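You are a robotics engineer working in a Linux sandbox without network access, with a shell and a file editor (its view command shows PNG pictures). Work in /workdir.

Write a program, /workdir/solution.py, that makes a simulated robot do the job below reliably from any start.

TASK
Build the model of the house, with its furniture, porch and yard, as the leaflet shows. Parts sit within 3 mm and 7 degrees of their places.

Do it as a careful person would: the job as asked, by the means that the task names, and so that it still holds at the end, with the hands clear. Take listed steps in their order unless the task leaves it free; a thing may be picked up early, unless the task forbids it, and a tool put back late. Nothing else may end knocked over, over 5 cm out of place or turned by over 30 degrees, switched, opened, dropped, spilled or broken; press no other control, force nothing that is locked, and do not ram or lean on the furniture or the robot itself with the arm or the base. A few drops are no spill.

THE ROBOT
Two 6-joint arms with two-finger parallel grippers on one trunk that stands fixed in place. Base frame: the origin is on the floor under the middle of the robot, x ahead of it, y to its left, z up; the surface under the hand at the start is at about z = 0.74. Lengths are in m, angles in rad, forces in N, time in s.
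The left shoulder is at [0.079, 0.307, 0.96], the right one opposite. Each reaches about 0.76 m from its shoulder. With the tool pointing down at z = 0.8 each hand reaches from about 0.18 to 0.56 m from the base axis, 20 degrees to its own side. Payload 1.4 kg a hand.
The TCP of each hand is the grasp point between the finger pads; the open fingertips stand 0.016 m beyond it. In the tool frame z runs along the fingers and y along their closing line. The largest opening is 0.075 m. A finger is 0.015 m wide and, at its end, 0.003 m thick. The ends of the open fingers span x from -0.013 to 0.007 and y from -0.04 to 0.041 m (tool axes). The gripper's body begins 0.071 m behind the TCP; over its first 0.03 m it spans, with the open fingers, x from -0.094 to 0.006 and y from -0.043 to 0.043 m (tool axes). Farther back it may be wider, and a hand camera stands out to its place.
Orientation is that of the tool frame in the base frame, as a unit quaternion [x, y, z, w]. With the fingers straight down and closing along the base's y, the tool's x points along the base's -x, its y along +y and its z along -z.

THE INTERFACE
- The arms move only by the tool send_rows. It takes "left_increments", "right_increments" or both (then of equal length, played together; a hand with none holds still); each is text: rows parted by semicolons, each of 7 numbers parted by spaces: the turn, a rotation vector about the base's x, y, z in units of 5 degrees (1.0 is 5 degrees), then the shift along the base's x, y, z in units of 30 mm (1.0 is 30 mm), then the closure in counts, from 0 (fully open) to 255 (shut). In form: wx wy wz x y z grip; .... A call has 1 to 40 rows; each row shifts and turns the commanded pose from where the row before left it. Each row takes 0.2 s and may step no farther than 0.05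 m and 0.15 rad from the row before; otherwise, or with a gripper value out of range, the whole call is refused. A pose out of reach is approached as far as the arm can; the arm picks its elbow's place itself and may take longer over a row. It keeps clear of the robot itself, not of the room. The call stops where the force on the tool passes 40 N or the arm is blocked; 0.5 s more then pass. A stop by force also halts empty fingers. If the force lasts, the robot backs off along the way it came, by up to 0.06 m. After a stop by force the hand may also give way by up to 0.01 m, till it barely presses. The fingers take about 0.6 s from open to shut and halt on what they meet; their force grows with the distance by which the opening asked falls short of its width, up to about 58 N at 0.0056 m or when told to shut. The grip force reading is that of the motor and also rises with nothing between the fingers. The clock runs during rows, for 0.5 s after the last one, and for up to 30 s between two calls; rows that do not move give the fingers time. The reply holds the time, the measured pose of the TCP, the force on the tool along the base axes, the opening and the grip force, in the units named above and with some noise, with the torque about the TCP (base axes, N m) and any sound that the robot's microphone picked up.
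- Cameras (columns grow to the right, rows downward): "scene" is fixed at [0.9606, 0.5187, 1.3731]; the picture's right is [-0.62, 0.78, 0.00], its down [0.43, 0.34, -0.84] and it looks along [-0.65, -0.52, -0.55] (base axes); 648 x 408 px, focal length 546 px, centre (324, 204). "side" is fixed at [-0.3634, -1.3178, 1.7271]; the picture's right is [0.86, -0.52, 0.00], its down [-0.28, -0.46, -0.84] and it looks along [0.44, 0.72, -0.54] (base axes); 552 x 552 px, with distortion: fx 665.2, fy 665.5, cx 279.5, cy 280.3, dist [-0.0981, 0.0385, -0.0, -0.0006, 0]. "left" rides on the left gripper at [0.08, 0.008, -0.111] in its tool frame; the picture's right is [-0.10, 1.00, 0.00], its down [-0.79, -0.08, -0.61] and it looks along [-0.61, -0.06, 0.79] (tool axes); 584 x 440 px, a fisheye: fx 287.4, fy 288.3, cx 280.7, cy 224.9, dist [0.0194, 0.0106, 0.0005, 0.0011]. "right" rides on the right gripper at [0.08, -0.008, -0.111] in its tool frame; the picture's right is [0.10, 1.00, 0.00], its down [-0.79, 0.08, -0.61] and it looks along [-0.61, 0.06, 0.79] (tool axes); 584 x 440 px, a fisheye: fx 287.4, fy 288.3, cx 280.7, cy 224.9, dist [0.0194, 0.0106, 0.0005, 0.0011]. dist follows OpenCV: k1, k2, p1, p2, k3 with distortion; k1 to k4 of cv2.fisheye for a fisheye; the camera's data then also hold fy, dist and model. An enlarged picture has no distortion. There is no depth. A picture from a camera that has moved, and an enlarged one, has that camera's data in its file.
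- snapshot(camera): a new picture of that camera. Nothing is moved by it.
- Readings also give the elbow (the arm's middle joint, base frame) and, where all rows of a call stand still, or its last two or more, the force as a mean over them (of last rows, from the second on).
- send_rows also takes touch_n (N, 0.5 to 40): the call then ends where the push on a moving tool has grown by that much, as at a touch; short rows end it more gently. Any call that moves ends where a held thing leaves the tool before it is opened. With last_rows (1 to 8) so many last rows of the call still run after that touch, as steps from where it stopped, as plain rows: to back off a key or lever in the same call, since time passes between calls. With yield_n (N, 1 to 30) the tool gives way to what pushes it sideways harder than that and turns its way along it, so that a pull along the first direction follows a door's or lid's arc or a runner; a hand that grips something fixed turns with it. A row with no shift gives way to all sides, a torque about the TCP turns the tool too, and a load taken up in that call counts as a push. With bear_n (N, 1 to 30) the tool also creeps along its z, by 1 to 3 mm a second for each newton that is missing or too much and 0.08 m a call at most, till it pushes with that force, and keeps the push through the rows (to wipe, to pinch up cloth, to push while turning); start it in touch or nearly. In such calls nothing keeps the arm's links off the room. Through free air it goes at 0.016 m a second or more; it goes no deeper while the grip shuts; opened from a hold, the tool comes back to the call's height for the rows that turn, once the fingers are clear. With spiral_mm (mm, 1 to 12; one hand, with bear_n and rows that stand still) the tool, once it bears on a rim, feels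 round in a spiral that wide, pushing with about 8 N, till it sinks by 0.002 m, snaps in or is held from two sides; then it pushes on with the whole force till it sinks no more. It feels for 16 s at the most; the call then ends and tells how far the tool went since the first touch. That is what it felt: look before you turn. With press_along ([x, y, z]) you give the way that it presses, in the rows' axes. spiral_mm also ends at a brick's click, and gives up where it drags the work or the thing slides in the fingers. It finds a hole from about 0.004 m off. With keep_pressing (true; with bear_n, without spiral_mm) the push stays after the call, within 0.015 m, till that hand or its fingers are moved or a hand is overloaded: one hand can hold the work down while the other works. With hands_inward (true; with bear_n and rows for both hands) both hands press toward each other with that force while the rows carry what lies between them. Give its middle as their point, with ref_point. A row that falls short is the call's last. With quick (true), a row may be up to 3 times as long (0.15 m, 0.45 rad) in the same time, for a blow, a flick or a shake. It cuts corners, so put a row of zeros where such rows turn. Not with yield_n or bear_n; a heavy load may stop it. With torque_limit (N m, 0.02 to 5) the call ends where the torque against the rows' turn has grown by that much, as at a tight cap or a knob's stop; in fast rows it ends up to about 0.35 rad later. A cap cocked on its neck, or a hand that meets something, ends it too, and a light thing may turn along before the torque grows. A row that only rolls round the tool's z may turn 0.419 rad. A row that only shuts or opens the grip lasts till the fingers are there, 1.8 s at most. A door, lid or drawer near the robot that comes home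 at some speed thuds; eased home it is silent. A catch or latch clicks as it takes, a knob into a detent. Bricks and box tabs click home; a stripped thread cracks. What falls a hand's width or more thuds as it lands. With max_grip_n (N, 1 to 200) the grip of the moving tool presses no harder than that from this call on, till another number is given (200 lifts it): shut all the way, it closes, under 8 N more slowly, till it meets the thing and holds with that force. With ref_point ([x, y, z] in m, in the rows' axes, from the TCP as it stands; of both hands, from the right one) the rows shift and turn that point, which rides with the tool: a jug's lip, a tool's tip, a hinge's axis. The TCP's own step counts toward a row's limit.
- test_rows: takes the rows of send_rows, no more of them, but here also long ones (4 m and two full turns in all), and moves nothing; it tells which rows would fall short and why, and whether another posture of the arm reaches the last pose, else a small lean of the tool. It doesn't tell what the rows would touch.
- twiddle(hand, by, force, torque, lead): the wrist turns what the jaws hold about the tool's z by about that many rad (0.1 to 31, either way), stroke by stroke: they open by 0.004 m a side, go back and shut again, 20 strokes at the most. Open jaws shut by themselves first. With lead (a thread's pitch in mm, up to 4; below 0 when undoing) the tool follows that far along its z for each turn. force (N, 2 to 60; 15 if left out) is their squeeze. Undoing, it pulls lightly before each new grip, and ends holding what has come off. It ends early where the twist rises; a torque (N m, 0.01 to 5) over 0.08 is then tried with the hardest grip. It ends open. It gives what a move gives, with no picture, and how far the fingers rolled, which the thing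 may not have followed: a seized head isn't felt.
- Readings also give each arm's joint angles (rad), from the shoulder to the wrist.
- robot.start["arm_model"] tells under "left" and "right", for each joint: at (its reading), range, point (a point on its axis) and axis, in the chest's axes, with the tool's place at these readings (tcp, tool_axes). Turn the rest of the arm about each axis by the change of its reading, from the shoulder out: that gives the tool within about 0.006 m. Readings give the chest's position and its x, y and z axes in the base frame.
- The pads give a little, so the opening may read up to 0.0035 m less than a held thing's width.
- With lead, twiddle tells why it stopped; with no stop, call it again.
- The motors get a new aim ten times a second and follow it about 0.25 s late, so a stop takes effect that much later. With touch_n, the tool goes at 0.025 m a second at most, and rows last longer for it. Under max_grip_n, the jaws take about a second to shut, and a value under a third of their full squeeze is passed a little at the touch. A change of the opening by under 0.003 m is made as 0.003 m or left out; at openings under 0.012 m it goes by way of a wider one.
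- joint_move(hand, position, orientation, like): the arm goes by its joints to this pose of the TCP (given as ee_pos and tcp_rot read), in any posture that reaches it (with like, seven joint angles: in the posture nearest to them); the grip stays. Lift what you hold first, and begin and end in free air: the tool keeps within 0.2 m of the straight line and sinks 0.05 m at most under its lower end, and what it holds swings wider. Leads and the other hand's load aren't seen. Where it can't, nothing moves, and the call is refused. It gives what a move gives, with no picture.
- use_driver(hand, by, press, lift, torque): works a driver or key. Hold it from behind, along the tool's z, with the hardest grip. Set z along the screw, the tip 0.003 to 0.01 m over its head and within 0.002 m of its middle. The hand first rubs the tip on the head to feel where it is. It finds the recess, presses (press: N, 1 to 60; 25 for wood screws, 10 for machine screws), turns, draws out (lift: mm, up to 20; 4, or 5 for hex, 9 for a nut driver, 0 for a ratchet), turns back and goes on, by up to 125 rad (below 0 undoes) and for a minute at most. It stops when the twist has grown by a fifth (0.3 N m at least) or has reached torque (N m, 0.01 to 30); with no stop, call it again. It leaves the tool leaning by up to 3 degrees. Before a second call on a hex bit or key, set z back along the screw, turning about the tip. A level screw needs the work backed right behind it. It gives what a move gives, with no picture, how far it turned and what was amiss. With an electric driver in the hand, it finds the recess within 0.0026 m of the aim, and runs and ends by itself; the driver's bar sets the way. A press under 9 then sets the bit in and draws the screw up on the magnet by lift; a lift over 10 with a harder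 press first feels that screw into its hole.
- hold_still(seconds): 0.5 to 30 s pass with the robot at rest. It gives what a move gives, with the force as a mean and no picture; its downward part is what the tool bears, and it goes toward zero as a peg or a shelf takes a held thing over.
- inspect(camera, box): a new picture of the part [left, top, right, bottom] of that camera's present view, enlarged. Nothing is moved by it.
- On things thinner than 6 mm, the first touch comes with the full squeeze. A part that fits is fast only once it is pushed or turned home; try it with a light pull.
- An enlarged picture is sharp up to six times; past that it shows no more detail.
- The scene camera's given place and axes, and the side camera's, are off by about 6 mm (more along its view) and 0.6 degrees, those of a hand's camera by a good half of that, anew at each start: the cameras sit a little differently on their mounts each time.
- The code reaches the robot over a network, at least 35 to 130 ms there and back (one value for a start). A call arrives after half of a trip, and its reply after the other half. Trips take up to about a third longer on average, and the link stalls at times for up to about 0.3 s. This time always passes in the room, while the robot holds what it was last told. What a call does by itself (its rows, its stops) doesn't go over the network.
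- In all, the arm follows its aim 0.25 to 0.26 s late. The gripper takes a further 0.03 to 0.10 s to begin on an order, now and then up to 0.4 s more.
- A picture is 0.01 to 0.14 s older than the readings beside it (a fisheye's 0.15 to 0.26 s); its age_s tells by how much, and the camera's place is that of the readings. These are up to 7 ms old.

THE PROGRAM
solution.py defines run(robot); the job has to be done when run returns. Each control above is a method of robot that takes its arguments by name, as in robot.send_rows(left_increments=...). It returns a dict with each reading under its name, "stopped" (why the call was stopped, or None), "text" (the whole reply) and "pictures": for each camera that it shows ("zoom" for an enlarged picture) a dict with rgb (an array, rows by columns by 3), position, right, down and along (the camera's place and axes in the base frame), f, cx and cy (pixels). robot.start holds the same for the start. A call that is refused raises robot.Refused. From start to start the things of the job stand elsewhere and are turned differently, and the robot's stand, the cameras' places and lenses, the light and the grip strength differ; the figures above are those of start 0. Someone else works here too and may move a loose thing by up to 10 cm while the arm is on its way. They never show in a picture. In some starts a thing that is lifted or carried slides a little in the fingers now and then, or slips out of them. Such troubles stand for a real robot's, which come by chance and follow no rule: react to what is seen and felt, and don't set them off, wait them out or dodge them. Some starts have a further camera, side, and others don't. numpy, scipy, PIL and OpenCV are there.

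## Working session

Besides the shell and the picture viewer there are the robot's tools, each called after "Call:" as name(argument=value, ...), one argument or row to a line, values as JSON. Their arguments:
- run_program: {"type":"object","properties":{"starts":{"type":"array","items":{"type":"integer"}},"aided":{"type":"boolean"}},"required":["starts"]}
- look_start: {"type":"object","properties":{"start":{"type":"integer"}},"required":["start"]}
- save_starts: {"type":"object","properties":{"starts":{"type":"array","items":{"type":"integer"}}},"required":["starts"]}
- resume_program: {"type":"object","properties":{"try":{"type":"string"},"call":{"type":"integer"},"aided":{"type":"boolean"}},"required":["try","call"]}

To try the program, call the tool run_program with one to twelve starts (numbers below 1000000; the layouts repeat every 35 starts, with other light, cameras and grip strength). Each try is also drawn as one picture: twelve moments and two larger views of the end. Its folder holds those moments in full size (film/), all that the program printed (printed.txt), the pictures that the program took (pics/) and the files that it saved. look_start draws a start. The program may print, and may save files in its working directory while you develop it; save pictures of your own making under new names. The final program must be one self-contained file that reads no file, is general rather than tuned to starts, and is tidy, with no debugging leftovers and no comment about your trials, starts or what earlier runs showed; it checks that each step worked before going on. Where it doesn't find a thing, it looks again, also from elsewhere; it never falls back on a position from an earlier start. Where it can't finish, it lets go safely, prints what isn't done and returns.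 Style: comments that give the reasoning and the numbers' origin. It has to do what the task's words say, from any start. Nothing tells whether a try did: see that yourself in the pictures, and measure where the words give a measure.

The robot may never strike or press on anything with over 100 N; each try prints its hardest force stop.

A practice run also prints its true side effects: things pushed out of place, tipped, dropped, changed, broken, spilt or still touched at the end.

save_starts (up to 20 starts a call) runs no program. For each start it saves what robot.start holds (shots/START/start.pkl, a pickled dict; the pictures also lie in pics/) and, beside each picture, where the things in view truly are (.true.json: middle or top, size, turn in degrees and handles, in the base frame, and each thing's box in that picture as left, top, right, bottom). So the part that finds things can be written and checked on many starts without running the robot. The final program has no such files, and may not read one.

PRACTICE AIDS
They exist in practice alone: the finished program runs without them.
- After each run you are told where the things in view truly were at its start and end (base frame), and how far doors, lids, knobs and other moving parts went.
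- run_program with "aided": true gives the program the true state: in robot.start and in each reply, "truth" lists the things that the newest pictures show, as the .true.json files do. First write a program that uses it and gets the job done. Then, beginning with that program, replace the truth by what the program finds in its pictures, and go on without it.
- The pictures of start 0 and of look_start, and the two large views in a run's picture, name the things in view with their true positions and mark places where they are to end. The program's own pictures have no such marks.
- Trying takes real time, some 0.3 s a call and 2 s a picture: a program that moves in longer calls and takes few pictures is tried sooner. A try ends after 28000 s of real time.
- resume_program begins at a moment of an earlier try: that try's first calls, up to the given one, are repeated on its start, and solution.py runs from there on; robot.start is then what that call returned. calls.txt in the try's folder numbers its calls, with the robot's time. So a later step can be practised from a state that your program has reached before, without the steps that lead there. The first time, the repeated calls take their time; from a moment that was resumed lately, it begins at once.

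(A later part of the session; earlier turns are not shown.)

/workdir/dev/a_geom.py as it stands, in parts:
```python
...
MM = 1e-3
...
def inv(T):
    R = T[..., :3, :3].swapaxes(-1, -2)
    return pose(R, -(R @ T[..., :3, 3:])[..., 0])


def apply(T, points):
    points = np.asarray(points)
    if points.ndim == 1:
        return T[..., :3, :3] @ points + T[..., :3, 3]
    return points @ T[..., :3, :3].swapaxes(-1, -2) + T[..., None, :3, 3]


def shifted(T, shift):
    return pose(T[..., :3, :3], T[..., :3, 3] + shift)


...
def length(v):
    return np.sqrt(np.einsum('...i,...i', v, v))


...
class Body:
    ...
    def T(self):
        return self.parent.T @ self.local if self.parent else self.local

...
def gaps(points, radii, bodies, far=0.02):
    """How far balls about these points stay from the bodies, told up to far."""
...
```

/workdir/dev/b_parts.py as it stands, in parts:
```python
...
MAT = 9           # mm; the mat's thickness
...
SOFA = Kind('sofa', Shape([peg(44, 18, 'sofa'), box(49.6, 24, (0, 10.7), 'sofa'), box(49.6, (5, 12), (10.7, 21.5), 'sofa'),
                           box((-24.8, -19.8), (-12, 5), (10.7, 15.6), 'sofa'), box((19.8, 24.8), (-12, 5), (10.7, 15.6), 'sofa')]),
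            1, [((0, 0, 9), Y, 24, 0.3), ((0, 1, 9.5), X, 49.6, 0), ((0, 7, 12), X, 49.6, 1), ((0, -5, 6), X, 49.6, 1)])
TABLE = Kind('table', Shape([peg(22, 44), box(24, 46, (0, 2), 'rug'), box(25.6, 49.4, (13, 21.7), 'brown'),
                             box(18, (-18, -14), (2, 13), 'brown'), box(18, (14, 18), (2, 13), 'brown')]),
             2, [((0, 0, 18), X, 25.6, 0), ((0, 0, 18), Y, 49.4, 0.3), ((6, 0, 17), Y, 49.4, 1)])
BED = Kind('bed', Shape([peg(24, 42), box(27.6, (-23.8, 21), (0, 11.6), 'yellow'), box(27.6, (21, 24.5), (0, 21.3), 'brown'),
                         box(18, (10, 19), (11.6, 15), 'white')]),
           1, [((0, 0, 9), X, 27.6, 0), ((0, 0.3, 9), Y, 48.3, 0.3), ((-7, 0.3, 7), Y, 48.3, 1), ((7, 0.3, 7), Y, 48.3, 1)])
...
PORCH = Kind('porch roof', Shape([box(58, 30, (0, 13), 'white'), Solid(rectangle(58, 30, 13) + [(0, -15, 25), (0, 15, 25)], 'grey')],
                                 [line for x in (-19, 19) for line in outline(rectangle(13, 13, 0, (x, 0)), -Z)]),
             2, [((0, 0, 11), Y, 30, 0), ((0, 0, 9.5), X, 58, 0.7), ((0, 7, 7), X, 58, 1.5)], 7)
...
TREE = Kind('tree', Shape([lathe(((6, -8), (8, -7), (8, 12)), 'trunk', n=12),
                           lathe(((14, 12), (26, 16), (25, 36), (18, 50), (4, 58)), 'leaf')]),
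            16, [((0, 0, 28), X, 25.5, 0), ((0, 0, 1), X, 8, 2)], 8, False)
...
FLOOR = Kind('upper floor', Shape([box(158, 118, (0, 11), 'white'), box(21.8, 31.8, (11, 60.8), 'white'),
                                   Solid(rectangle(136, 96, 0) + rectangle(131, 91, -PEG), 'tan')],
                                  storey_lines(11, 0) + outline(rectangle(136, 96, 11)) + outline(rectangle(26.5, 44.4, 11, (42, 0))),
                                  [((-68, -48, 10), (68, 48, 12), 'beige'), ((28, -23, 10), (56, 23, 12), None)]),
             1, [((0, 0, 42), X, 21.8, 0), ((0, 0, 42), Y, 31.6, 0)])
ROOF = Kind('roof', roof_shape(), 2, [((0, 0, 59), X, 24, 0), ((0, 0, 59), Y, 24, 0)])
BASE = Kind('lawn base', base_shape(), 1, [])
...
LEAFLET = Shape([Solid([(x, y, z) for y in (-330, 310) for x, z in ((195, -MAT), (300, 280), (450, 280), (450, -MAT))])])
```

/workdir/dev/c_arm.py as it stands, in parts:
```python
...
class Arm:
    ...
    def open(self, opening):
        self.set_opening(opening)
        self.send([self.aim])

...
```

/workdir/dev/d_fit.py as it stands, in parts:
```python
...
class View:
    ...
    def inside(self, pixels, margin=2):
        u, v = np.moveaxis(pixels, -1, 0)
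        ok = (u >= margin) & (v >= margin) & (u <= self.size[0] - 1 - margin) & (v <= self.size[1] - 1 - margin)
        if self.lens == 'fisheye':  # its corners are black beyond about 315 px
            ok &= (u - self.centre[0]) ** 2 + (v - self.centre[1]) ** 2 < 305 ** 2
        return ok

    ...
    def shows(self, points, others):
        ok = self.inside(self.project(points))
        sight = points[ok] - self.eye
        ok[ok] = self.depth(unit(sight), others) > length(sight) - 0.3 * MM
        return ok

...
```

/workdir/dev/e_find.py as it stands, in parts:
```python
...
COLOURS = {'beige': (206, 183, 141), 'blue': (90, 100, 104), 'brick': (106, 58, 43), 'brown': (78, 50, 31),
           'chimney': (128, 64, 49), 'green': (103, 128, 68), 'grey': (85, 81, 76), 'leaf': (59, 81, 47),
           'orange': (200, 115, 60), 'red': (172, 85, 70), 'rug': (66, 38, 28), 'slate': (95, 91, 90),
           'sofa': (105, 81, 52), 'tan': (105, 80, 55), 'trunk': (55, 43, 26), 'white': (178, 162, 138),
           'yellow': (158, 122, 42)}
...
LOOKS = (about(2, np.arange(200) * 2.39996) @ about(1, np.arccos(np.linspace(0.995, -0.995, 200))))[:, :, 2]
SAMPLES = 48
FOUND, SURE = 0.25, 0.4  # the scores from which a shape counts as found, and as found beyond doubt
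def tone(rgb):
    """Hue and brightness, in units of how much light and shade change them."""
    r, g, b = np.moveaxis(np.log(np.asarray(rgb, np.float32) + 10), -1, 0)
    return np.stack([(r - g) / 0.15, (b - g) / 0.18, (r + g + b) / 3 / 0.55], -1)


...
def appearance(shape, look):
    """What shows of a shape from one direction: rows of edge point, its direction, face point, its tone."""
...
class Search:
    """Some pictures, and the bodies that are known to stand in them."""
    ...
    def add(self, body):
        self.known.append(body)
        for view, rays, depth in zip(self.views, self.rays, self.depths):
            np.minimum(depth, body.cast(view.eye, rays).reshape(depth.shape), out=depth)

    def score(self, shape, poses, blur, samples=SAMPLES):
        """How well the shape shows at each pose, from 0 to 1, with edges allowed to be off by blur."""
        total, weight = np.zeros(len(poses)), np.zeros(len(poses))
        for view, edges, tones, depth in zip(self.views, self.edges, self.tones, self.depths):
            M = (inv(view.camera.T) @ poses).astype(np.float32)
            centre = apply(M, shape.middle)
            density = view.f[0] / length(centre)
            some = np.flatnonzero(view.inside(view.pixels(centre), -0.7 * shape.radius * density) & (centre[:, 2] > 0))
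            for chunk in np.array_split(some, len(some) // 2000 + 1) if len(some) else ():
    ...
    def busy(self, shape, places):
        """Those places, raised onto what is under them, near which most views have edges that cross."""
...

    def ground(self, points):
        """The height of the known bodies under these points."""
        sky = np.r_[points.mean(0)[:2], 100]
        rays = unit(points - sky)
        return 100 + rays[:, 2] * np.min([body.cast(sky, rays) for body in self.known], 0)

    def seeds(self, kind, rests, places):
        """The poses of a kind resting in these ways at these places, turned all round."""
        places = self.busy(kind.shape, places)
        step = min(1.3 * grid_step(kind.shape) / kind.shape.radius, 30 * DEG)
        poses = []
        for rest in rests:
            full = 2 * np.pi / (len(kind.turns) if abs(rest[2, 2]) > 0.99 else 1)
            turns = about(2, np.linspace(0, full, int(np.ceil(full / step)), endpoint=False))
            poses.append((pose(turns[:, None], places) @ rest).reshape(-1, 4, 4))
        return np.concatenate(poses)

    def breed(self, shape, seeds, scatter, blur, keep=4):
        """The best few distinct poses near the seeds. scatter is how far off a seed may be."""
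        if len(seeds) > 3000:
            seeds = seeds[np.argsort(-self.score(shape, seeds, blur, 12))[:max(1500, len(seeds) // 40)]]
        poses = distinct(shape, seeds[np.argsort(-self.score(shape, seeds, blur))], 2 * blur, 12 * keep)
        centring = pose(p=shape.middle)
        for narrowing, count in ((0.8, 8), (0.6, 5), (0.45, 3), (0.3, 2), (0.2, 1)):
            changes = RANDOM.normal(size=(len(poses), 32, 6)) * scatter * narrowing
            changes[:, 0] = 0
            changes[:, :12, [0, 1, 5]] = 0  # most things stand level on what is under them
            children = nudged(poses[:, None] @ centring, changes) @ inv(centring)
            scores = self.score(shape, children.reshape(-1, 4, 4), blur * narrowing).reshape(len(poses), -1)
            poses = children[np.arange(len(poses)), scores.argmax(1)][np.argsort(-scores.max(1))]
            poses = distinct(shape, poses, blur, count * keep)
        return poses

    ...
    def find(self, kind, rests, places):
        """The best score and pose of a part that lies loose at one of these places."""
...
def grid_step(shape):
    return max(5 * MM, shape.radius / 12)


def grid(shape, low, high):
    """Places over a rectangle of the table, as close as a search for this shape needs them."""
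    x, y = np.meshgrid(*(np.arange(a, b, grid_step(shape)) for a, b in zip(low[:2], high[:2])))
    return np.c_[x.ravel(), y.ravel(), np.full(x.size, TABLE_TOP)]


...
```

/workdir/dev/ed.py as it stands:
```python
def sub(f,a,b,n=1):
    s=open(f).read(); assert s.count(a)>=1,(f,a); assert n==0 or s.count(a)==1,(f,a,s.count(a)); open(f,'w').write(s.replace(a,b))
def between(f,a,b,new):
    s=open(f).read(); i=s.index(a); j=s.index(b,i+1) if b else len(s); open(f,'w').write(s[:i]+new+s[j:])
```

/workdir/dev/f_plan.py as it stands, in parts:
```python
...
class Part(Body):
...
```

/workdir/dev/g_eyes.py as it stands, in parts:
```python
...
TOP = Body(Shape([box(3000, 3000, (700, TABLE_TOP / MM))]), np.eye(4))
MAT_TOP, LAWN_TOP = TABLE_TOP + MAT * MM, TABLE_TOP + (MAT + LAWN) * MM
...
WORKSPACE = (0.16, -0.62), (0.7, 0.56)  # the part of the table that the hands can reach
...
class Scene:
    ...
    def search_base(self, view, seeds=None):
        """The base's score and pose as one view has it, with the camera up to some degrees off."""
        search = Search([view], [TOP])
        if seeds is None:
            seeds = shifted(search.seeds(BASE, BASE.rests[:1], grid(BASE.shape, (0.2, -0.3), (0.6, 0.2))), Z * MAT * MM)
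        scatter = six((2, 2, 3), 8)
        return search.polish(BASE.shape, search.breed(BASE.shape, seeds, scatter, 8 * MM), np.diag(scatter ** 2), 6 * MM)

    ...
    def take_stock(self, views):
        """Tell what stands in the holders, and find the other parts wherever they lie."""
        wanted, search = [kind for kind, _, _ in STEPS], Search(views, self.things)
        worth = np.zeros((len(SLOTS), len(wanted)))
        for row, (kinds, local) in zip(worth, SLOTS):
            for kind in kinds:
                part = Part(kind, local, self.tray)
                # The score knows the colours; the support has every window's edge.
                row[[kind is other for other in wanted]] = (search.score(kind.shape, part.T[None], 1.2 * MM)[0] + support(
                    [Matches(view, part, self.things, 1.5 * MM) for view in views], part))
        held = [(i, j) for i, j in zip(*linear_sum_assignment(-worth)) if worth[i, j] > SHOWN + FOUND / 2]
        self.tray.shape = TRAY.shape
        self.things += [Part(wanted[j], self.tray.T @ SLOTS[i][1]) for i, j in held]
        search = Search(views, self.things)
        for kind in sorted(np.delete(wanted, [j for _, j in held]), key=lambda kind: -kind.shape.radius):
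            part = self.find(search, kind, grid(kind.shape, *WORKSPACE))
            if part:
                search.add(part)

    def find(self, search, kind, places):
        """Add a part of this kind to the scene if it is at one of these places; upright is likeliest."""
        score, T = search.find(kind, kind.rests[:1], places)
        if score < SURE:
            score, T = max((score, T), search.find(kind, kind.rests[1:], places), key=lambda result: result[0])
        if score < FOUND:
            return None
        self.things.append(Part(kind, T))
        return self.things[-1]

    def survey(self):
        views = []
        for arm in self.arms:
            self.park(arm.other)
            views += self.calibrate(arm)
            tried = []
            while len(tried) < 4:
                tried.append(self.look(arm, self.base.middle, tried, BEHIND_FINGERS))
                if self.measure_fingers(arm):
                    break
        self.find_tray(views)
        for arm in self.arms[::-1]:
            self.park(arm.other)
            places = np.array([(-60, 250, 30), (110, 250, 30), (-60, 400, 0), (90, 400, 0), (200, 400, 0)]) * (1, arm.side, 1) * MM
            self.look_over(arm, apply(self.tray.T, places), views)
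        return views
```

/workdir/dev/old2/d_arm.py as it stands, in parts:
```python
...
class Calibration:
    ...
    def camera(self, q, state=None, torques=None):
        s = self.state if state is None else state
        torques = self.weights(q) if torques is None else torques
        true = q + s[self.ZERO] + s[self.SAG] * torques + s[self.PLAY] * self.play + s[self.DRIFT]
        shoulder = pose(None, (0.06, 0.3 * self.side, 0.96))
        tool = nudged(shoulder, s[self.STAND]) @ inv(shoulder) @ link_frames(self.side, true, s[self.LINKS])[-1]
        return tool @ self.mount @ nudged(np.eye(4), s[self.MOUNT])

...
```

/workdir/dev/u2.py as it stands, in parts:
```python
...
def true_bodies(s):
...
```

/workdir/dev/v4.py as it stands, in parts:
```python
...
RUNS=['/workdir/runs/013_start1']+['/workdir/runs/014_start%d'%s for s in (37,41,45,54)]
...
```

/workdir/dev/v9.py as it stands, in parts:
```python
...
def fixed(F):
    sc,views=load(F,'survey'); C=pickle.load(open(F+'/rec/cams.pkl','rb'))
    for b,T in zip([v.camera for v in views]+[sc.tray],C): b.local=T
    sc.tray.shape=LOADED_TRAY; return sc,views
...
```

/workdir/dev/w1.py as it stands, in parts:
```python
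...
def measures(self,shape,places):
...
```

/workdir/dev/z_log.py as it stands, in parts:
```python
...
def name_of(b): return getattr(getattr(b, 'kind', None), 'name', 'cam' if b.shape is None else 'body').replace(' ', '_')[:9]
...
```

```bash
cd /workdir/dev; for f in z_log.py z_run.py n.py ntools.py ed.py u2.py u4.py v4.py v9.py w1.py; do echo "#### $f"; cat $f; done
```

```text
#### z_log.py


# ======================= dev only =======================
import pickle, time, io, traceback
np.set_printoptions(precision=2, suppress=True, linewidth=200)
def d6(d): return (d / six(1, 1)).round(1)
def p6(T): return '(%.1f %.1f %.1f yaw %.1f lean %.1f)' % (*(T[:3, 3] / MM), np.degrees(np.arctan2(T[1, 0], T[0, 0])), np.degrees(angle(T[:3, 2], Z)))
def name_of(b): return getattr(getattr(b, 'kind', None), 'name', 'cam' if b.shape is None else 'body').replace(' ', '_')[:9]
SHARED = {n: v for n, v in globals().items() if isinstance(v, (Kind, Body, Shape))}
SHARED |= {n + '.shape': v.shape for n, v in SHARED.items() if isinstance(v, (Kind, Body))}
SHARED |= {'TRUNK%d' % i: b for i, b in enumerate(TRUNK)} | {'LINK%d' % i: b for i, b in enumerate(LINK_SHAPES)} | {'hand%d' % i: hand_shape(i) for i in range(77)}
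SHARED_ID = {id(v): n for n, v in SHARED.items()}
class Packer(pickle.Pickler):
    def persistent_id(self, o):
        if isinstance(o, Recorder): return 'ROBOT'
        if isinstance(o, np.ndarray) and o.ndim == 3 and o.size > 100000: return ('pic', PICS[id(o)][0]) if id(o) in PICS else ('drop', 0)
        return SHARED_ID.get(id(o))
    def reducer_override(self, o):
        if type(o) in CLASSES.values(): return (object.__new__, (type(o),), {k: v for k, v in o.__dict__.items() if k != 'image'})
        return NotImplemented
class Unpacker(pickle.Unpickler):
    folder, robot = '.', None
    def persistent_load(self, n):
        if n == 'ROBOT': return self.robot
        if isinstance(n, tuple):
            if n[0] != 'pic': return None
            a = cv2.imread('%s/rec/%03d.png' % (self.folder, n[1]))[..., ::-1].copy(); return a
        return SHARED[n]
    def find_class(self, module, name):
        return CLASSES[name] if name in CLASSES else super().find_class(module, name)
CLASSES = {n: v for n, v in globals().items() if isinstance(v, type) and v.__module__ == Body.__module__ and n not in ('Packer', 'Unpacker')}
import sys, types, os
sys.modules['devclasses'] = types.ModuleType('devclasses')
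for n, v in CLASSES.items(): v.__module__ = 'devclasses'; setattr(sys.modules['devclasses'], n, v)
PICS = {}
def dump(o, name):
    with open('rec/%s.pkl' % name, 'wb') as f: Packer(f).dump(o)
def load(folder, name, robot=None):
    u = Unpacker(open('%s/rec/%s.pkl' % (folder, name), 'rb')); u.folder, u.robot = folder, robot; return u.load()
class Recorder:
    def __init__(self, robot):
        os.makedirs('rec', exist_ok=True); self.robot, self.start, self.Refused, self.calls, self.moves, self.t = robot, robot.start, robot.Refused, 0, [], 0
        self.keep(robot.start)
    def keep(self, r):
        self.last = r
        for p in r.get('pictures', {}).values():
            p['rgb'] = np.asarray(p['rgb']); PICS[id(p['rgb'])] = (len(PICS), p['rgb']); cv2.imwrite('rec/%03d.png' % (len(PICS) - 1), p['rgb'][..., ::-1])
    def __getattr__(self, name):
        def call(**k):
            r = getattr(self.robot, name)(**k); self.calls += 1; self.keep(r)
            self.moves.append((name, k, {a: b for a, b in r.items() if a != 'pictures'}))
            extra = [l for l in r['text'].split('\n') if any(w in l.lower() for w in ('sound', 'hear', 'thud', 'click'))]
            if r['stopped'] or extra: print('  !! call', self.calls, r['stopped'], extra)
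            return r
        return call
def wrap(owner, name):
    def deco(f):
        old = owner[name] if isinstance(owner, dict) else getattr(owner, name)
        new = lambda *a, **k: f(old, *a, **k)
        owner.__setitem__(name, new) if isinstance(owner, dict) else setattr(owner, name, new)
    return deco
LAST = {}
@wrap(globals(), 'fit')
def _(old, pairs, others, priors, reach):
    pairs = list(pairs); bodies = dict.fromkeys(b for v, b in pairs); m, c = old(pairs, others, priors, reach)
    LAST.update(m=m, c=c, d={b: difference(b.local, T) for b, (T, _) in priors.items()}, s={b: support(m, b) for b in bodies}); return m, c
@wrap(Scene, 'measure')
def _(old, self, views, doubts, landmarks, reach, needed):
    n = [PICS.get(id(v.rgb), (-1,))[0] for v in views]
    LAST['n'] = LAST.get('n', 0) + 1; dump((self, views, doubts, landmarks, reach, needed), 'm%03d' % LAST['n'])
    ok = old(self, views, doubts, landmarks, reach, needed)
    print('  m%d c%d pics%s %s' % (LAST['n'], self.robot.calls, n, 'ok' if ok else 'FAILED'), *('%s %.2f' % (name_of(b), s) for b, s in LAST['s'].items() if b in needed or b in doubts or b is self.base),
          '|', *('%s%s' % (name_of(b), d6(d)) for b, d in LAST['d'].items()))
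    return ok
@wrap(Scene, 'search_base')
def _(old, self, view, seeds=None):
    s, T = old(self, view, seeds); print('  base search %.2f' % s, p6(T)); return s, T
@wrap(Scene, 'measure_fingers')
def _(old, self, arm):
    dump((self, arm), 'fingers_' + arm.name); before = arm.hand.local; ok = old(self, arm); print('  fingers', arm.name, ok, np.array(list(LAST['s'].values())), d6(difference(inv(arm.hand.local), inv(before)))); return ok
@wrap(Scene, 'find_tray')
def _(old, self, views):
    dump((self, views), 'tray'); old(self, views); print('  tray', p6(self.tray.T))
@wrap(Search, 'find')
def _(old, self, kind, rests, places):
    t = time.time(); s, T = old(self, kind, rests, places); print('  find', kind.name, len(rests), len(places), len(self.busy(kind.shape, places)), '%.2f' % s, p6(T), '%.1fs' % (time.time() - t)); return s, T
#### z_run.py
def run(robot):
    robot = Recorder(robot); t = time.time()
    scene = Scene(robot)
    try:
        views = scene.survey()
        dump((scene, views), 'survey')
    except Exception: traceback.print_exc(file=sys.stdout)
    pickle.dump(robot.moves, open('rec/moves.pkl', 'wb')); print('time', time.time() - t, robot.calls)
#### n.py
import os
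for f in ['a_geom','b_parts','c_arm','d_fit','e_find','f_plan','g_eyes','h_build','z_log','ntools']:
    if os.path.exists('/workdir/dev/'+f+'.py'): exec(compile(open('/workdir/dev/'+f+'.py').read(),f+'.py','exec'))
#### ntools.py
import pickle,json,glob,sys,time
np.set_printoptions(precision=3,suppress=True,linewidth=170)
def draw(view,bodies,others=None,scale=2,crop=None,col=(255,0,255),sp=3,gain=1):
    im=cv2.resize(view.rgb,None,fx=scale,fy=scale,interpolation=cv2.INTER_CUBIC if scale>=1 else cv2.INTER_AREA)
    if gain!=1: im=(255*(im/255.)**(1/gain)).astype(np.uint8)
    for b in bodies:
        P,_=view.edges_of(b,bodies if others is None else others,sp)
        if len(P):
            for u in (view.project(apply(b.T,P))+.5)*scale-.5: cv2.circle(im,tuple(np.round(u*16).astype(int)),11,col,-1,cv2.LINE_AA,4)
    if crop is not None: im=im[max(0,int(crop[1]*scale)):int(crop[3]*scale),max(0,int(crop[0]*scale)):int(crop[2]*scale)]
    return im
def show(ims,cols=3,name='a'):
    h=max(i.shape[0] for i in ims); w=max(i.shape[1] for i in ims); rows=-(-len(ims)//cols)
    o=np.zeros((h*rows,w*min(cols,len(ims)),3),np.uint8)
    for k,i in enumerate(ims): o[k//cols*h:k//cols*h+i.shape[0],k%cols*w:k%cols*w+i.shape[1]]=i
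    cv2.imwrite(f'/workdir/v/{name}.png',o[...,::-1])
def label(im,t):
    im=np.ascontiguousarray(im); cv2.putText(im,str(t),(3,14),0,.45,(0,0,0),3); cv2.putText(im,str(t),(3,14),0,.45,(255,255,0),1); return im
def d6(d): return (d/six(1,1)).round(2)
def p6(T): return '(%.1f %.1f %.1f yaw %.1f lean %.1f)'%(*(T[:3,3]/MM),np.degrees(np.arctan2(T[1,0],T[0,0])),np.degrees(angle(T[:3,2],Z)))
def truth(s):
    D={}
    for f in glob.glob(f'/workdir/shots/{s%35}/pics/*.true.json'):
        for t in json.load(open(f))['things']: D[(t['name'],tuple(t['centre']))]=t
    return list(D.values())
def start(s): return pickle.load(open(f'/workdir/shots/{s}/start.pkl','rb'))
def ortho(view,T,ur,vr,S=6,grid=10,gain=1.0):
    u=np.arange(ur[0],ur[1],1/S); v=np.arange(vr[1],vr[0],-1/S); U,V=np.meshgrid(u,v)
    px=view.project(apply(T,np.stack([U,V,0*U],-1)*MM)).astype(np.float32)
    im=cv2.remap(view.rgb,px,None,cv2.INTER_CUBIC); im=(255*(im/255.)**(1/gain)).astype(np.uint8); o=im.copy()
    for a in range(-600,600,grid):
        if ur[0]<=a<ur[1]: x=int(round((a-ur[0])*S)); cv2.line(o,(x,0),(x,o.shape[0]),(0,255,255),1); cv2.putText(im,str(a),(x+2,12),0,.4,(255,255,0),1); cv2.putText(o,str(a),(x+2,12),0,.4,(255,255,0),1)
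        if vr[0]<a<=vr[1]: y=int(round((vr[1]-a)*S)); cv2.line(o,(0,y),(o.shape[1],y),(0,255,255),1); cv2.putText(im,str(a),(2,y-2),0,.4,(255,255,0),1); cv2.putText(o,str(a),(2,y-2),0,.4,(255,255,0),1)
    return cv2.addWeighted(im,.7,o,.3,0)
def frame(u,v,o=(0,0,0)): return pose(np.c_[u,v,np.cross(u,v)],np.array(o)*MM)
KINDS=list(dict.fromkeys(s[0] for s in STEPS))
def use(f): exec(compile(open('/workdir/dev/'+f).read().rsplit("\nif __name__",1)[0],f,'exec'),globals())
def faces(matches,shape,blur=.7*MM,minw=8):
    """least squares outward shift of each plane of shape"""
    n=len(shape.planes); H=np.eye(n)/(2*MM)**2; g=np.zeros(n); W=np.zeros(n)
    for m in matches:
        if m.body.shape is not shape: continue
        r,w,world,normal=m.terms(blur); on=np.abs(m.points@shape.planes[:,:3].T+shape.planes[:,3])<.02*MM
        own=np.maximum.reduceat(m.points@shape.planes[:,:3].T+shape.planes[:,3],shape.first,axis=1)<.02*MM
        on&=np.repeat(own,np.diff(np.r_[shape.first,n]),axis=1)
        J=on*(normal@m.body.T[:3,:3]@shape.planes[:,:3].T); ww=4*w*min(1,60/m.count)
        H+=J.T@(J*ww[:,None]); g+=J.T@(r*ww); W+=(on*w[:,None]).sum(0)
    d=-np.linalg.solve(H,g); sd=np.sqrt(np.diag(np.linalg.inv(H)))
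    for k,f in enumerate(shape.first):
        out=[]
        for i in range(f,f+len(shape.solids[k].planes)):
            p=shape.planes[i]; a=np.abs(p[:3]).argmax()
            if W[i]>minw and sd[i]<.5*MM: out.append(('%s%s %.1f>%.1f'%('+' if p[a]>0 else '-','xyz'[a],-p[3]*p[a]/MM,(-p[3]+d[i])*p[a]/MM)) if abs(p[a])>.999 else '%s%+.1f'%(p[:3].round(1),d[i]/MM))
        print('   solid',k,*sorted(out,key=lambda s:s[1::-1]),sep='  ')
#### ed.py
def sub(f,a,b,n=1):
    s=open(f).read(); assert s.count(a)>=1,(f,a); assert n==0 or s.count(a)==1,(f,a,s.count(a)); open(f,'w').write(s.replace(a,b))
def between(f,a,b,new):
    s=open(f).read(); i=s.index(a); j=s.index(b,i+1) if b else len(s); open(f,'w').write(s[:i]+new+s[j:])
#### u2.py
if 'MM' not in globals(): exec(open('n.py').read())
NAMES={'lawn base':BASE,'doorway':DOOR_WALL,'long brick':LONG_BRICK,'short brick':SHORT_BRICK,'long blue':LONG_BLUE,'short blue':SHORT_BLUE,'dining':TABLE,'sofa':SOFA,'bed':BED,'column':COLUMN,'porch roof':PORCH,'tree':TREE}
def true_tray(s):
    d=[t for t in truth(s) if 'doorway' in t['name']][0]
    return at(*(np.array(d['centre'][:2])*1000),761,d['yaw']+180)@inv(at(-85,250,12,90))
def true_bodies(s):
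    out=[]; tr=true_tray(s)
    for t in truth(s):
        k=[v for n,v in NAMES.items() if n in t['name']][0]
        T=at(0,0,0,t['yaw']); T[:3,3]=np.array(t['centre'])-T[:3,:3]@k.shape.middle
        b=Body(k.shape,T); b.kind=k; b.tilt=t['tilt']; out.append(b)
    for k,T in ((TRAY,np.eye(4)),(FLOOR,at(-95,-250,7.5,-90)),(ROOF,at(90,-255,7.5,-90)),(SIGN,SLOTS[8][1])):
        b=Body(k.shape,tr@T); b.kind=k; b.tilt=0; out.append(b)
    return out
if __name__=='__main__':
  import collections
  C=collections.defaultdict(list); ims=[]
  for s in range(35):
    B=true_bodies(s); st=start(s)
    for c in ('scene','side'):
        p=st['pictures'][c]; cam=Body(None,camera_pose(p)); v=View(p,cam)
        L=[b for b in B if b.kind in (TRAY,BASE,ROOF,FLOOR)]
        m,cv=fit([v],L,B,{cam:(cam.T,spread(.6,8))},25*MM)
        cols=collections.defaultdict(list)
        for b in B:
            if b.tilt: continue
            eye=apply(inv(b.T),v.eye); tg=b.shape.low+RANDOM.random((600,3))*(b.shape.high-b.shape.low); r=unit(tg-eye); t=b.shape.cast(eye,r); P=(eye+r*t[:,None])[np.isfinite(t)]
            ok=v.shows(apply(b.T,P),[o for o in B if o is not b]); P=P[ok]
            if len(P):
                for n,col in zip(b.shape.colours(P),v.sample(v.project(apply(b.T,P))[:,None])[:,0]): cols[(b.kind.name if n in('grey','white') else '',n)].append(col)
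        w=np.median(cols[('mat','grey')],0); C[(c,'MAT')].append(w)
        for k,a in cols.items():
            if k[1] and len(a)>20: C[(c,*k)].append(np.median(a,0)/w*100)
        if s in (3,8) : ims.append(draw(v,B,scale=1.2,sp=4))
  for k in sorted(C,key=lambda k:k[1:]):
    a=np.array(C[k]); l=np.log(a+5); f=np.c_[l[:,0]-l[:,1],l[:,2]-l[:,1],l.mean(1)]
    print(k,len(a),np.median(a,0).round(),f.std(0).round(2))
  show(ims,2)
#### u4.py
if 'MM' not in globals(): exec(open('n.py').read())
use('u2.py')
TOP=Body(Shape([box(3000,3000,(700,740))]),np.eye(4))
def world(s):
    B=true_bodies(s); tray=Part(TRAY,true_tray(s)); parts=[]
    for b in B:
        if b.kind is BASE: base=Part(BASE,b.T)
        elif b.kind is not TRAY:
            T=b.T
            if b.tilt>60:
                R=b.T[:3,:3]@(about(1,86*DEG) if b.kind is TABLE else about(0,-90*DEG)); c=b.middle; T=pose(R,c-R@b.shape.middle); T=shifted(T,Z*(.74-apply(T,b.shape.corners)[:,2].min()))
            elif b.tilt>1: T=shifted(T,Z*.002)
            parts.append(Part(b.kind,T))
    parts+=[Part(TREE,tray.T@SLOTS[12][1]),Part(POT,tray.T@SLOTS[11][1])]
    return tray,base,parts
def spots_for(kind,tray,base,others,part):
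    out=[]
    for kinds,T in SLOTS:
        if kind in kinds or (kinds[0] is DOOR_WALL and kind in (SHORT_BRICK,SHORT_BLUE)):
            for dx in ((0,) if kind in kinds else (-24,24)):
                s=Seat(kind,T@at(dx),tray)
                if all(length(p.T[:3,3]-(tray.T@T)[:3,3])>.02 for p in others if isinstance(p,Part)): out.append(s)
    if kind.stands:
        n=600; ghosts=[Body(k.shape,T,base) for k,on,T in STEPS if on is BASE and k is not FLOOR]; skin=kind.shape.skin(8*MM); flat=[]
        for sup,half in ((base,(130,100)),(tray,(180,450))):
            L=at(RANDOM.uniform(-1,1,n)*half[0],RANDOM.uniform(-1,1,n)*half[1],0,RANDOM.uniform(0,360,n))@kind.rests[0]
            P=apply(L,skin); ok=(np.abs(P[...,:2])<np.array(half)*MM).all((1,2)); L=L[ok]; P=apply(sup.T,P[ok])
            ok=(gaps(P+Z*.003,0,others).min(1)>2.9*MM)&(gaps(P,0,ghosts+[o for o in others if o not in (sup,TOP) and o is not tray]).min(1)>6*MM)
            flat+=[Seat(kind,T,sup,0) for T in L[ok][:25]]
        out+=[flat[i] for i in RANDOM.permutation(len(flat))]
    return out
def simulate(s,verbose=False):
    class R: start=start(s)
    arms=[Arm(R,n) for n in SIDES]; tray,base,parts=world(s); on={BASE:base}; leaf=Body(LEAFLET,tray.T); done=[]; line=[]
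    for kind,sup,T in STEPS:
        seat=Seat(kind,T,on[sup],hemmed_in=kind in(SHORT_BRICK,SHORT_BLUE)); part=min((p for p in parts if p.kind is kind and p not in done),key=lambda p:length(p.middle-seat.middle))
        obs=[TOP,tray,base,leaf]+[p for p in parts if p is not part]; txt=''; t=time.time()
        for _ in range(8):
            try: m=next_move(arms,part,seat,lambda:spots_for(kind,tray,base,obs,part),obs)
            except Trouble as e: txt+='FAIL'; 
            if 'FAIL' in txt:
                for a in arms: a.load=None
                break
            a=m[1]
            if m[0]=='take':
                a.load=part; a.opening=m[3]-MM; tool=part.T@m[2]; part.parent=a.hand; part.local=inv(m[2]); txt+=a.name[0].upper()+'%.0f'%(angle(tool[:3,2],-Z)/DEG)
            elif m[0]=='put':
                a.load=None; tool=m[2].T@m[3]@inv(part.local); part.parent=None; part.local=m[2].T@m[3]; txt+='>%.0f'%(angle(tool[:3,2],-Z)/DEG)
                if m[2] is seat: break
                txt+='*'
            else:
                a.load=None; b=m[3]; b.load=part; b.opening=m[5]-MM; part.parent=b.hand; part.local=inv(m[4]); txt+='=PASS'+b.name[0]
        part.parent=None; part.local=seat.T; done.append(part); on[kind]=part
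        if verbose or '*' in txt or 'FAIL' in txt or 'PASS' in txt: line.append('%s:%s(%.1fs)'%(kind.name.replace(' ','')[:8],txt,time.time()-t))
    print(s,*line,flush=True)
if __name__=='__main__':
    for s in map(int,sys.argv[2:]) if len(sys.argv)>2 else range(35): simulate(s,int(sys.argv[1]))
#### v4.py
if 'MM' not in globals(): exec(open('n.py').read())
RUNS=['/workdir/runs/013_start1']+['/workdir/runs/014_start%d'%s for s in (37,41,45,54)]
if __name__=='__main__':
 for F in RUNS:
  sc,views=load(F,'survey'); t=time.time(); S=Search(views,sc.things); print(F,'%.1fs'%(time.time()-t))
  for kinds,T in SLOTS:
    t=time.time(); out=[]
    for k in kinds:
        s0=S.score(k.shape,(sc.tray.T@T)[None],2*MM)[0]
        s,P=S.polish(k.shape,[sc.tray.T@T],spread(1,1.5),3*MM); out.append('%s %.2f %.2f'%(name_of(Part(k,T)),s0,s))
    print('  ',*out,d6(difference(inv(sc.tray.T)@P,T)),'%.1fs'%(time.time()-t))
#### v9.py
if 'MM' not in globals(): exec(open('n.py').read())
use('u2.py'); use('v4.py')
def fixed(F):
    sc,views=load(F,'survey'); C=pickle.load(open(F+'/rec/cams.pkl','rb'))
    for b,T in zip([v.camera for v in views]+[sc.tray],C): b.local=T
    sc.tray.shape=LOADED_TRAY; return sc,views
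def compare(sc,s):
    B=true_bodies(s); W=sc.base.T@inv([b for b in B if b.kind is BASE][0].T); out=[]
    for b in B:
        if b.kind in (BASE,TRAY): continue
        c=[p for p in sc.things if getattr(p,'kind',0) is b.kind]
        if not c: out.append(name_of(b)+' MISSING'); continue
        p=min(c,key=lambda p:length(p.middle-apply(W,b.middle))); d=length(p.middle-apply(W,b.middle))/MM
        yaw=np.abs(difference(p.T@b.kind.turns,W@b.T)[:,2]).min()/DEG; tilt=angle(p.T[:3,2],Z)/DEG
        if d>2 or abs(tilt-b.tilt)>3 or (yaw>3 and len(b.kind.turns)<16): out.append('%s d%.1f yaw%.0f tilt%.0f/%.0f'%(name_of(b),d,yaw,tilt,b.tilt))
    print(s,len(sc.things)-3,'parts',*out,sep=' | ')
if __name__=='__main__':
  for F,s in list(zip(RUNS,(1,37,41,45,54))):
    sc,views=fixed(F); t=time.time(); sc.take_stock(views); print(time.time()-t); compare(sc,s)
#### w1.py
exec(open('n.py').read()); use('v9.py')
def measures(self,shape,places):
    places=np.c_[places[:,:2],self.ground(places)]; prot=tone([COLOURS[c] for c in {s.colour for s in shape.solids}]); out=[]
    for view,edges,tones,depth in zip(self.views,self.edges,self.tones,self.depths):
        sight=places+Z*(shape.high-shape.low).min()*.6-view.eye; pixels=view.project(sight+view.eye)
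        u,v=(pixels+.5).clip(0,view.size-1).astype(int).T; radius=shape.radius*view.f[0]/length(sight)
        shown=view.inside(pixels)&(depth[v//4,u//4]>length(sight)); w=shown*np.minimum(radius/30,1)**2
        e=edges[v,u]/3/radius[:,None]
        out.append([w,w*np.exp(-.5*length(tones[v,u][:,None]-prot).min(1)**2),w*np.exp(-.5*(np.maximum(e,np.roll(e,4,1)).min(1)/.5)**2),w*np.exp(-.5*(e/.6)**2).mean(1)])
    o=np.sum(out,0); return o[1:]/(o[0]+.15)
for F,s in list(zip(RUNS,(1,37,41,45,54))):
    sc,views=fixed(F); B=true_bodies(s); W=sc.base.T@inv([b for b in B if b.kind is BASE][0].T)
    t=time.time(); S=Search(views,sc.things); t1=time.time()-t; line=[]
    for k in (ROOF,FLOOR,PORCH,TREE,TABLE,BED,SOFA):
        b=[b for b in B if b.kind is k][0]; P=grid(k.shape,*WORKSPACE); t=time.time(); A,Bq,Cq=measures(S,k.shape,P); t=time.time()-t
        near=length(P[:,:2]-apply(W,b.middle)[:2])<grid_step(k.shape)
        line.append(name_of(b)[:5]+str([int((x>x[near].max()).sum()) for x in (A,Cq,A*Bq,A*Cq,A*Cq**2)]).replace(' ',''))
        if k in (ROOF,FLOOR): S.add(Part(k,W@b.T))
    print(s,*line,'%.1f %.1f'%(t1,t))
```

```bash
cd /workdir/dev; time python3 w1.py
```

```text
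1 roof[1409,164,314,472,244] upper[1564,3022,859,828,924] porch[1571,11691,7494,5273,6866] tree[54,145,9,8,4] table[2208,5403,380,247,351] bed[26,4421,336,228,613] sofa[1461,4396,76,23,39] 4.4 0.4
37 roof[2993,231,1782,1999,1567] upper[148,2841,262,219,277] porch[3520,7523,3132,1974,2580] tree[152,1714,62,56,44] table[7605,2034,2032,1988,1528] bed[6793,2566,1578,1558,1181] sofa[335,3738,254,67,108] 4.2 0.3
41 roof[2575,545,1310,1582,1108] upper[2093,3261,938,1080,935] porch[2731,4521,594,350,434] tree[347,2208,117,87,97] table[28,7592,504,239,506] bed[0,400,12,8,18] sofa[188,4707,199,75,110] 4.2 0.4
45 roof[1876,224,808,1005,595] upper[1974,2871,1014,1212,952] porch[917,9136,3299,2089,3436] tree[147,647,17,22,13] table[3738,6033,697,681,835] bed[323,4910,627,585,1080] sofa[906,1528,29,21,30] 3.5 0.4
54 roof[1669,369,546,763,400] upper[495,3010,202,174,185] porch[1139,11142,3384,1492,3734] tree[503,275,66,65,24] table[52,8556,830,301,825] bed[119,3259,204,163,290] sofa[1889,6621,388,323,421] 4.0 0.3
real	0m34.420s
user	0m46.208s
sys	0m1.751s
```

```bash
cd /workdir/dev; cat > w3.py <<'E'
exec(open('n.py').read()); use('v9.py')
src=open('w1.py').read(); exec(src[src.index('def measures'):src.index('for F,s')])
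for F,s in list(zip(RUNS,(1,37,41,45,54))):
    sc,views=fixed(F); B=true_bodies(s); W=sc.base.T@inv([b for b in B if b.kind is BASE][0].T)
    S=Search(views,sc.things); line=[]
    for k in (ROOF,FLOOR,PORCH,SOFA,TABLE,BED,TREE):
        b=[b for b in B if b.kind is k][0]; P=grid(k.shape,*WORKSPACE)
        if k is not TREE or 1:
          Q=P+Z*(MAT*MM+.012); n0=len(P); P=P[gaps(Q,0.4*min(k.shape.high-k.shape.low),[o for o in S.known if o is not TOP and o is not sc.tray]+[sc.keep_out[1]])>0]
          P=P[S.ground(P)<MAT_TOP+.004]
        A,Bq,Cq=measures(S,k.shape,P)
        near=length(P[:,:2]-apply(W,b.middle)[:2])<grid_step(k.shape)
        if near.any(): line.append(name_of(b)[:5]+str([int((x>x[near].max()).sum()) for x in (A*Bq,A*Cq,A*Cq*Bq,(A+.2)*Cq*Bq)]).replace(' ','')+'/%d'%len(P))
        S.add(Part(k,W@b.T))
    print(s,*line)
E
time python3 w3.py
```

```text
1 roof[217,329,126,94]/4079 upper[254,271,244,250]/4734 porch[2513,1604,2792,3105]/14529 sofa[58,24,67,81]/14365 table[134,85,169,210]/14135 bed[32,13,48,76]/13849 tree[1,1,1,0]/13843
37 roof[1328,1501,950,760]/4006 upper[21,14,25,28]/4592 porch[720,438,815,918]/14197 sofa[196,62,199,220]/14044 table[726,746,553,488]/13809 bed[198,186,186,201]/13504
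41 roof[1053,1262,748,599]/4143 upper[415,532,325,301]/4686 porch[228,155,211,228]/14324 sofa[152,62,172,206]/14168 table[243,102,292,355]/13943 bed[5,2,4,6]/13690
45 roof[696,872,431,324]/4813 upper[531,701,395,381]/5601 porch[1334,869,1614,1780]/16944 sofa[25,20,29,30]/16784 table[307,315,355,389]/16558 bed[88,62,170,239]/16286 tree[3,2,2,3]/16263
54 roof[464,647,244,168]/4153 upper[74,60,54,65]/4737 porch[1100,639,1468,1731]/14393 sofa[235,211,259,299]/14243 table[321,156,409,534]/14005 bed[51,34,72,79]/13740 tree[5,5,3,2]/13714
real	0m28.359s
user	0m40.491s
sys	0m1.774s
```

```bash
cd /workdir/dev; cat > /tmp/e.py <<'E'
exec(open('ed.py').read())
f='e_find.py'
between(f,'    def score(self','    def ground(self','''    def prospects(self, shape, middles):
        """By view and by place: the pixel of a shape's middle, the pixels to a metre there, and whether it shows."""
        for view, depth in zip(self.views, self.depths):
            sight = apply(inv(view.camera.T), middles)
            pixels, density = view.pixels(sight), view.f[0] / length(sight)
            u, v = (pixels + 0.5).clip(0, view.size - 1).astype(int).T
            clear = view.inside(pixels) & (depth[v // self.STEP, u // self.STEP] > length(sight))
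            near = view.inside(pixels, -0.7 * shape.radius * density) & (sight[:, 2] > 0)
            yield u, v, density, clear * 0.5 + near * 0.5

    def score(self, shape, poses, blur, rough=False):
        """How well the shape shows at each pose, from 0 to 1, with edges allowed to be off by blur.

        A rough score makes do with a quarter of the samples, in each pose's three best views.
        """
        total, weight = np.zeros(len(poses)), np.zeros(len(poses))
        samples = SAMPLES // 4 if rough else SAMPLES
        _, _, densities, shown = np.stack(list(self.prospects(shape, apply(poses, shape.middle))), 1)
        ranks = np.argsort(np.argsort(-densities * shown, 0), 0)
        used = (shown > 0) & (ranks < (3 if rough else 8))
        for view, edges, tones, depth, density, some in zip(self.views, self.edges, self.tones, self.depths, densities, used):
            for chunk in np.array_split(np.flatnonzero(some), some.sum() // 2000 + 1) if some.any() else ():
                M = (inv(view.camera.T) @ poses[chunk]).astype(np.float32)
                looks, which = np.unique((-apply(M, shape.middle)[:, None] @ M[:, :3, :3] @ LOOKS.T)[:, 0].argmax(1), return_inverse=True)
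                rows = np.array([appearance(shape, look)[:samples] for look in looks])[which]

                def lookup(points):
                    pixels = np.nan_to_num(view.pixels(points), nan=-9)
                    u, v = np.moveaxis((pixels + 0.5).clip(0, view.size - 1).astype(int), -1, 0)
                    return pixels, u, v, view.inside(pixels) & (depth[v // self.STEP, u // self.STEP] > length(points) - 8 * MM)

                points = apply(M, rows[..., :3])
                pixels, u, v, seen = lookup(points)
                du, dv = np.moveaxis(view.pixels(points + 1e-3 * rows[..., 3:6] @ M[:, :3, :3].swapaxes(1, 2)) - pixels, -1, 0)
                k = np.round(np.arctan2(dv, du) * 8 / np.pi).astype(int)
                width = 3 * np.maximum(blur * density[chunk], 1.2)[:, None]
                along, across = (np.exp(-0.5 * (edges[v, u, (k + n) % 8] / width) ** 2) for n in (0, 4))
                # In clutter there are edges of every direction; those across count against.
                line = ((along - 0.4 * along * across) * seen).sum(1) / (seen.sum(1) + 1)
                _, u, v, lit = lookup(apply(M, rows[:, :samples // 2, 6:9]))
                alike = np.nan_to_num(np.exp(-0.5 * length(tones[v, u] - rows[:, :samples // 2, 9:]) ** 2))
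                paint = ((alike * lit).sum(1) + 0.5) / (lit.sum(1) + 1)
                # A picture counts as far as it shows the shape whole and large.
                share = seen.mean(1) * np.minimum(shape.radius * density[chunk] / 30, 1)
                total[chunk] += share * line * (0.25 + 0.75 * paint)
                weight[chunk] += share
        return total / (weight + 0.15)

    def likely(self, shape, places):
        """The places, raised onto what is under them; first those with the shape's colours and edges all round."""
        places = np.c_[places[:, :2], self.ground(places)]
        paints = tone([COLOURS[solid.colour] for solid in shape.solids if solid.colour])
        sums = np.zeros((3, len(places)))
        prospects = self.prospects(shape, places + Z * 0.6 * (shape.high - shape.low).min())
        for edges, tones, (u, v, density, shown) in zip(self.edges, self.tones, prospects):
            radius = shape.radius * density
            weight = (shown == 1) * np.minimum(radius / 30, 1) ** 2
            sums += (weight, weight * np.exp(-0.5 * length(tones[v, u][:, None] - paints).min(1) ** 2),
                     weight * np.exp(-0.5 * (edges[v, u] / (3 * 0.6 * radius[:, None])) ** 2).mean(1))
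        return places[np.argsort(-sums[1] * sums[2] / (sums[0] + 0.15) ** 2)]

''')
sub(f,"        places = self.busy(kind.shape, places)\n","")
sub(f,"self.score(shape, seeds, blur, 12)","self.score(shape, seeds, blur, rough=True)")
sub(f,"max(1500, len(seeds) // 40)","max(1000, len(seeds) // 40)")
f='g_eyes.py'
between(f,"    def find(self, search","    def survey",'''    def find(self, search, kind, places):
        """Add a part of this kind to the scene if it is at one of these places.

        The likeliest places are tried first, and upright before lying, until there is no doubt.
        """
        places = places[gaps(places + Z * 0.02, 0, [thing for thing in self.keep_out if thing.shape is LEAFLET]) > 0]
        places, best = search.likely(kind.shape, places), (FOUND, None)
        for some, rests in itertools.product((places[:700], places[700:3000]), (kind.rests[:1], kind.rests[1:])):
            if best[0] < SURE and len(some):
                best = max(best, search.find(kind, rests, some), key=lambda result: result[0])
        if best[1] is None:
            return None
        self.things.append(Part(kind, best[1]))
        return self.things[-1]

''')
sub(f,"            part = self.find(search, kind, grid(kind.shape, *WORKSPACE))","            places = grid(kind.shape, *WORKSPACE)\n            part = self.find(search, kind, places[search.ground(places) < MAT_TOP + 4 * MM])")
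sub(f,"seeds = shifted(search.seeds(BASE, BASE.rests[:1], grid(BASE.shape, (0.2, -0.3), (0.6, 0.2))), Z * MAT * MM)","seeds = search.seeds(BASE, BASE.rests[:1], grid(BASE.shape, (0.2, -0.3), (0.6, 0.2)) + Z * MAT * MM)")
sub('z_log.py',"len(places), len(self.busy(kind.shape, places)), ","len(places), ")
E
python3 /tmp/e.py; time python3 v9.py
```

```text
  find roof 1 700 0.50 (426.7 -305.3 755.0 yaw 90.5 lean 0.2) 2.8s
  find upper floor 1 700 0.65 (240.7 -301.6 756.7 yaw -89.7 lean 0.3) 3.1s
  find porch roof 1 700 0.57 (512.4 358.4 749.8 yaw 53.2 lean 1.6) 1.9s
  find tree 1 700 0.53 (375.6 -461.1 757.8 yaw -1.1 lean 0.5) 1.6s
  find table 1 700 0.44 (241.2 362.8 757.1 yaw 40.1 lean 3.2) 1.9s
  find bed 1 700 0.50 (410.4 365.4 757.7 yaw 16.6 lean 4.9) 2.2s
  find sofa 1 700 0.54 (326.8 314.8 755.9 yaw -43.0 lean 1.9) 1.9s
  find chimney pot 1 700 0.50 (332.7 -344.8 756.3 yaw 19.5 lean 1.1) 1.3s
27.799127340316772
1 | 20 | parts | table d1.5 yaw0 tilt3/0 | bed d1.5 yaw0 tilt5/0
  find roof 1 700 0.41 (414.3 -306.2 755.1 yaw 90.6 lean 0.5) 2.5s
  find upper floor 1 700 0.66 (228.6 -303.2 756.8 yaw -89.8 lean 0.3) 3.0s
  find porch roof 1 700 0.56 (494.2 324.9 749.4 yaw 28.7 lean 0.8) 1.4s
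  find table 1 700 0.35 (302.0 375.0 754.0 yaw 51.4 lean 1.3) 1.5s
  find table 3 700 0.38 (301.1 373.2 769.2 yaw -129.6 lean 172.3) 2.7s
  find table 1 2300 0.24 (232.8 425.2 744.8 yaw 68.2 lean 8.2) 1.8s
  find table 3 2300 0.40 (228.9 417.3 752.1 yaw 89.3 lean 85.6) 6.2s
  find bed 1 700 0.45 (393.8 438.5 748.0 yaw 161.0 lean 0.3) 1.9s
  find sofa 1 700 0.57 (303.4 375.0 756.3 yaw -39.2 lean 1.6) 1.7s
32.66889715194702
37 | 20 | parts
  find roof 1 700 0.49 (417.3 -303.6 755.7 yaw 90.1 lean 0.2) 2.0s
  find upper floor 1 700 0.62 (232.3 -297.8 756.5 yaw -90.2 lean 0.2) 2.9s
  find porch roof 1 700 0.57 (400.5 381.4 749.6 yaw 136.6 lean 0.8) 1.5s
  find table 1 700 0.62 (239.3 400.2 757.6 yaw 69.0 lean 1.0) 1.5s
  find bed 1 700 0.52 (401.2 307.4 757.2 yaw 84.6 lean 0.4) 1.8s
  find sofa 1 700 0.51 (490.2 437.5 747.2 yaw 27.2 lean 2.1) 1.3s
  find chimney pot 1 700 0.41 (327.1 -391.2 755.3 yaw 40.4 lean 5.2) 0.7s
20.76747465133667
41 | 20 | parts | table d2.2 yaw0 tilt1/0 | sofa d2.4 yaw1 tilt2/0 | bed d2.1 yaw0 tilt0/0 | porch_roo d2.0 yaw0 tilt1/0
  find roof 1 700 0.52 (509.3 -362.4 755.9 yaw 88.7 lean 0.4) 1.7s
  find upper floor 1 700 0.63 (325.4 -353.1 756.5 yaw -91.3 lean 0.0) 2.0s
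  find porch roof 1 700 0.62 (612.9 255.5 750.1 yaw 143.3 lean 2.1) 1.0s
  find tree 1 700 0.55 (405.2 -465.6 757.7 yaw 19.9 lean 0.7) 1.5s
  find table 1 700 0.53 (320.7 281.8 756.6 yaw 88.8 lean 1.0) 1.0s
  find bed 1 700 0.53 (593.3 371.5 747.5 yaw -51.4 lean 2.4) 1.2s
  find sofa 1 700 0.47 (387.0 352.5 753.9 yaw -96.9 lean 16.6) 1.2s
  find chimney pot 1 700 0.49 (421.0 -381.8 756.2 yaw -21.1 lean 1.4) 0.6s
19.148037910461426
45 | 20 | parts | sofa d0.5 yaw2 tilt17/20
  find roof 1 700 0.50 (406.8 -306.6 756.2 yaw 86.7 lean 1.3) 1.8s
  find upper floor 1 700 0.64 (223.1 -292.4 756.8 yaw -93.2 lean 0.4) 1.9s
  find porch roof 1 700 0.45 (503.2 341.0 751.4 yaw 22.7 lean 3.3) 0.8s
  find tree 1 700 0.56 (291.4 -404.3 757.6 yaw 10.9 lean 0.4) 0.8s
  find table 1 700 0.57 (234.3 342.3 757.1 yaw 87.4 lean 2.1) 0.8s
  find bed 1 700 0.41 (431.5 386.2 757.4 yaw -158.9 lean 3.1) 1.0s
  find sofa 1 700 0.34 (523.0 -175.2 741.2 yaw 80.8 lean 26.1) 1.1s
  find sofa 9 700 0.42 (517.9 -231.5 749.8 yaw 83.9 lean 136.8) 5.8s
20.853481769561768
54 | 20 | parts | table d2.4 yaw0 tilt2/0 | sofa d660.9 yaw41 tilt137/90 | bed d3.1 yaw0 tilt3/0 | column d3.5 yaw0 tilt0/0 | column d3.5 yaw0 tilt0/0 | porch_roo d4.5 yaw2 tilt3/0 | tree d3.1 yaw1 tilt0/0 | upper_flo d2.2 yaw1 tilt0/0 | roof d2.3 yaw1 tilt1/0 | sign d3.5 yaw0 tilt0/0
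real	2m3.332s
user	2m21.641s
sys	0m2.505s
```

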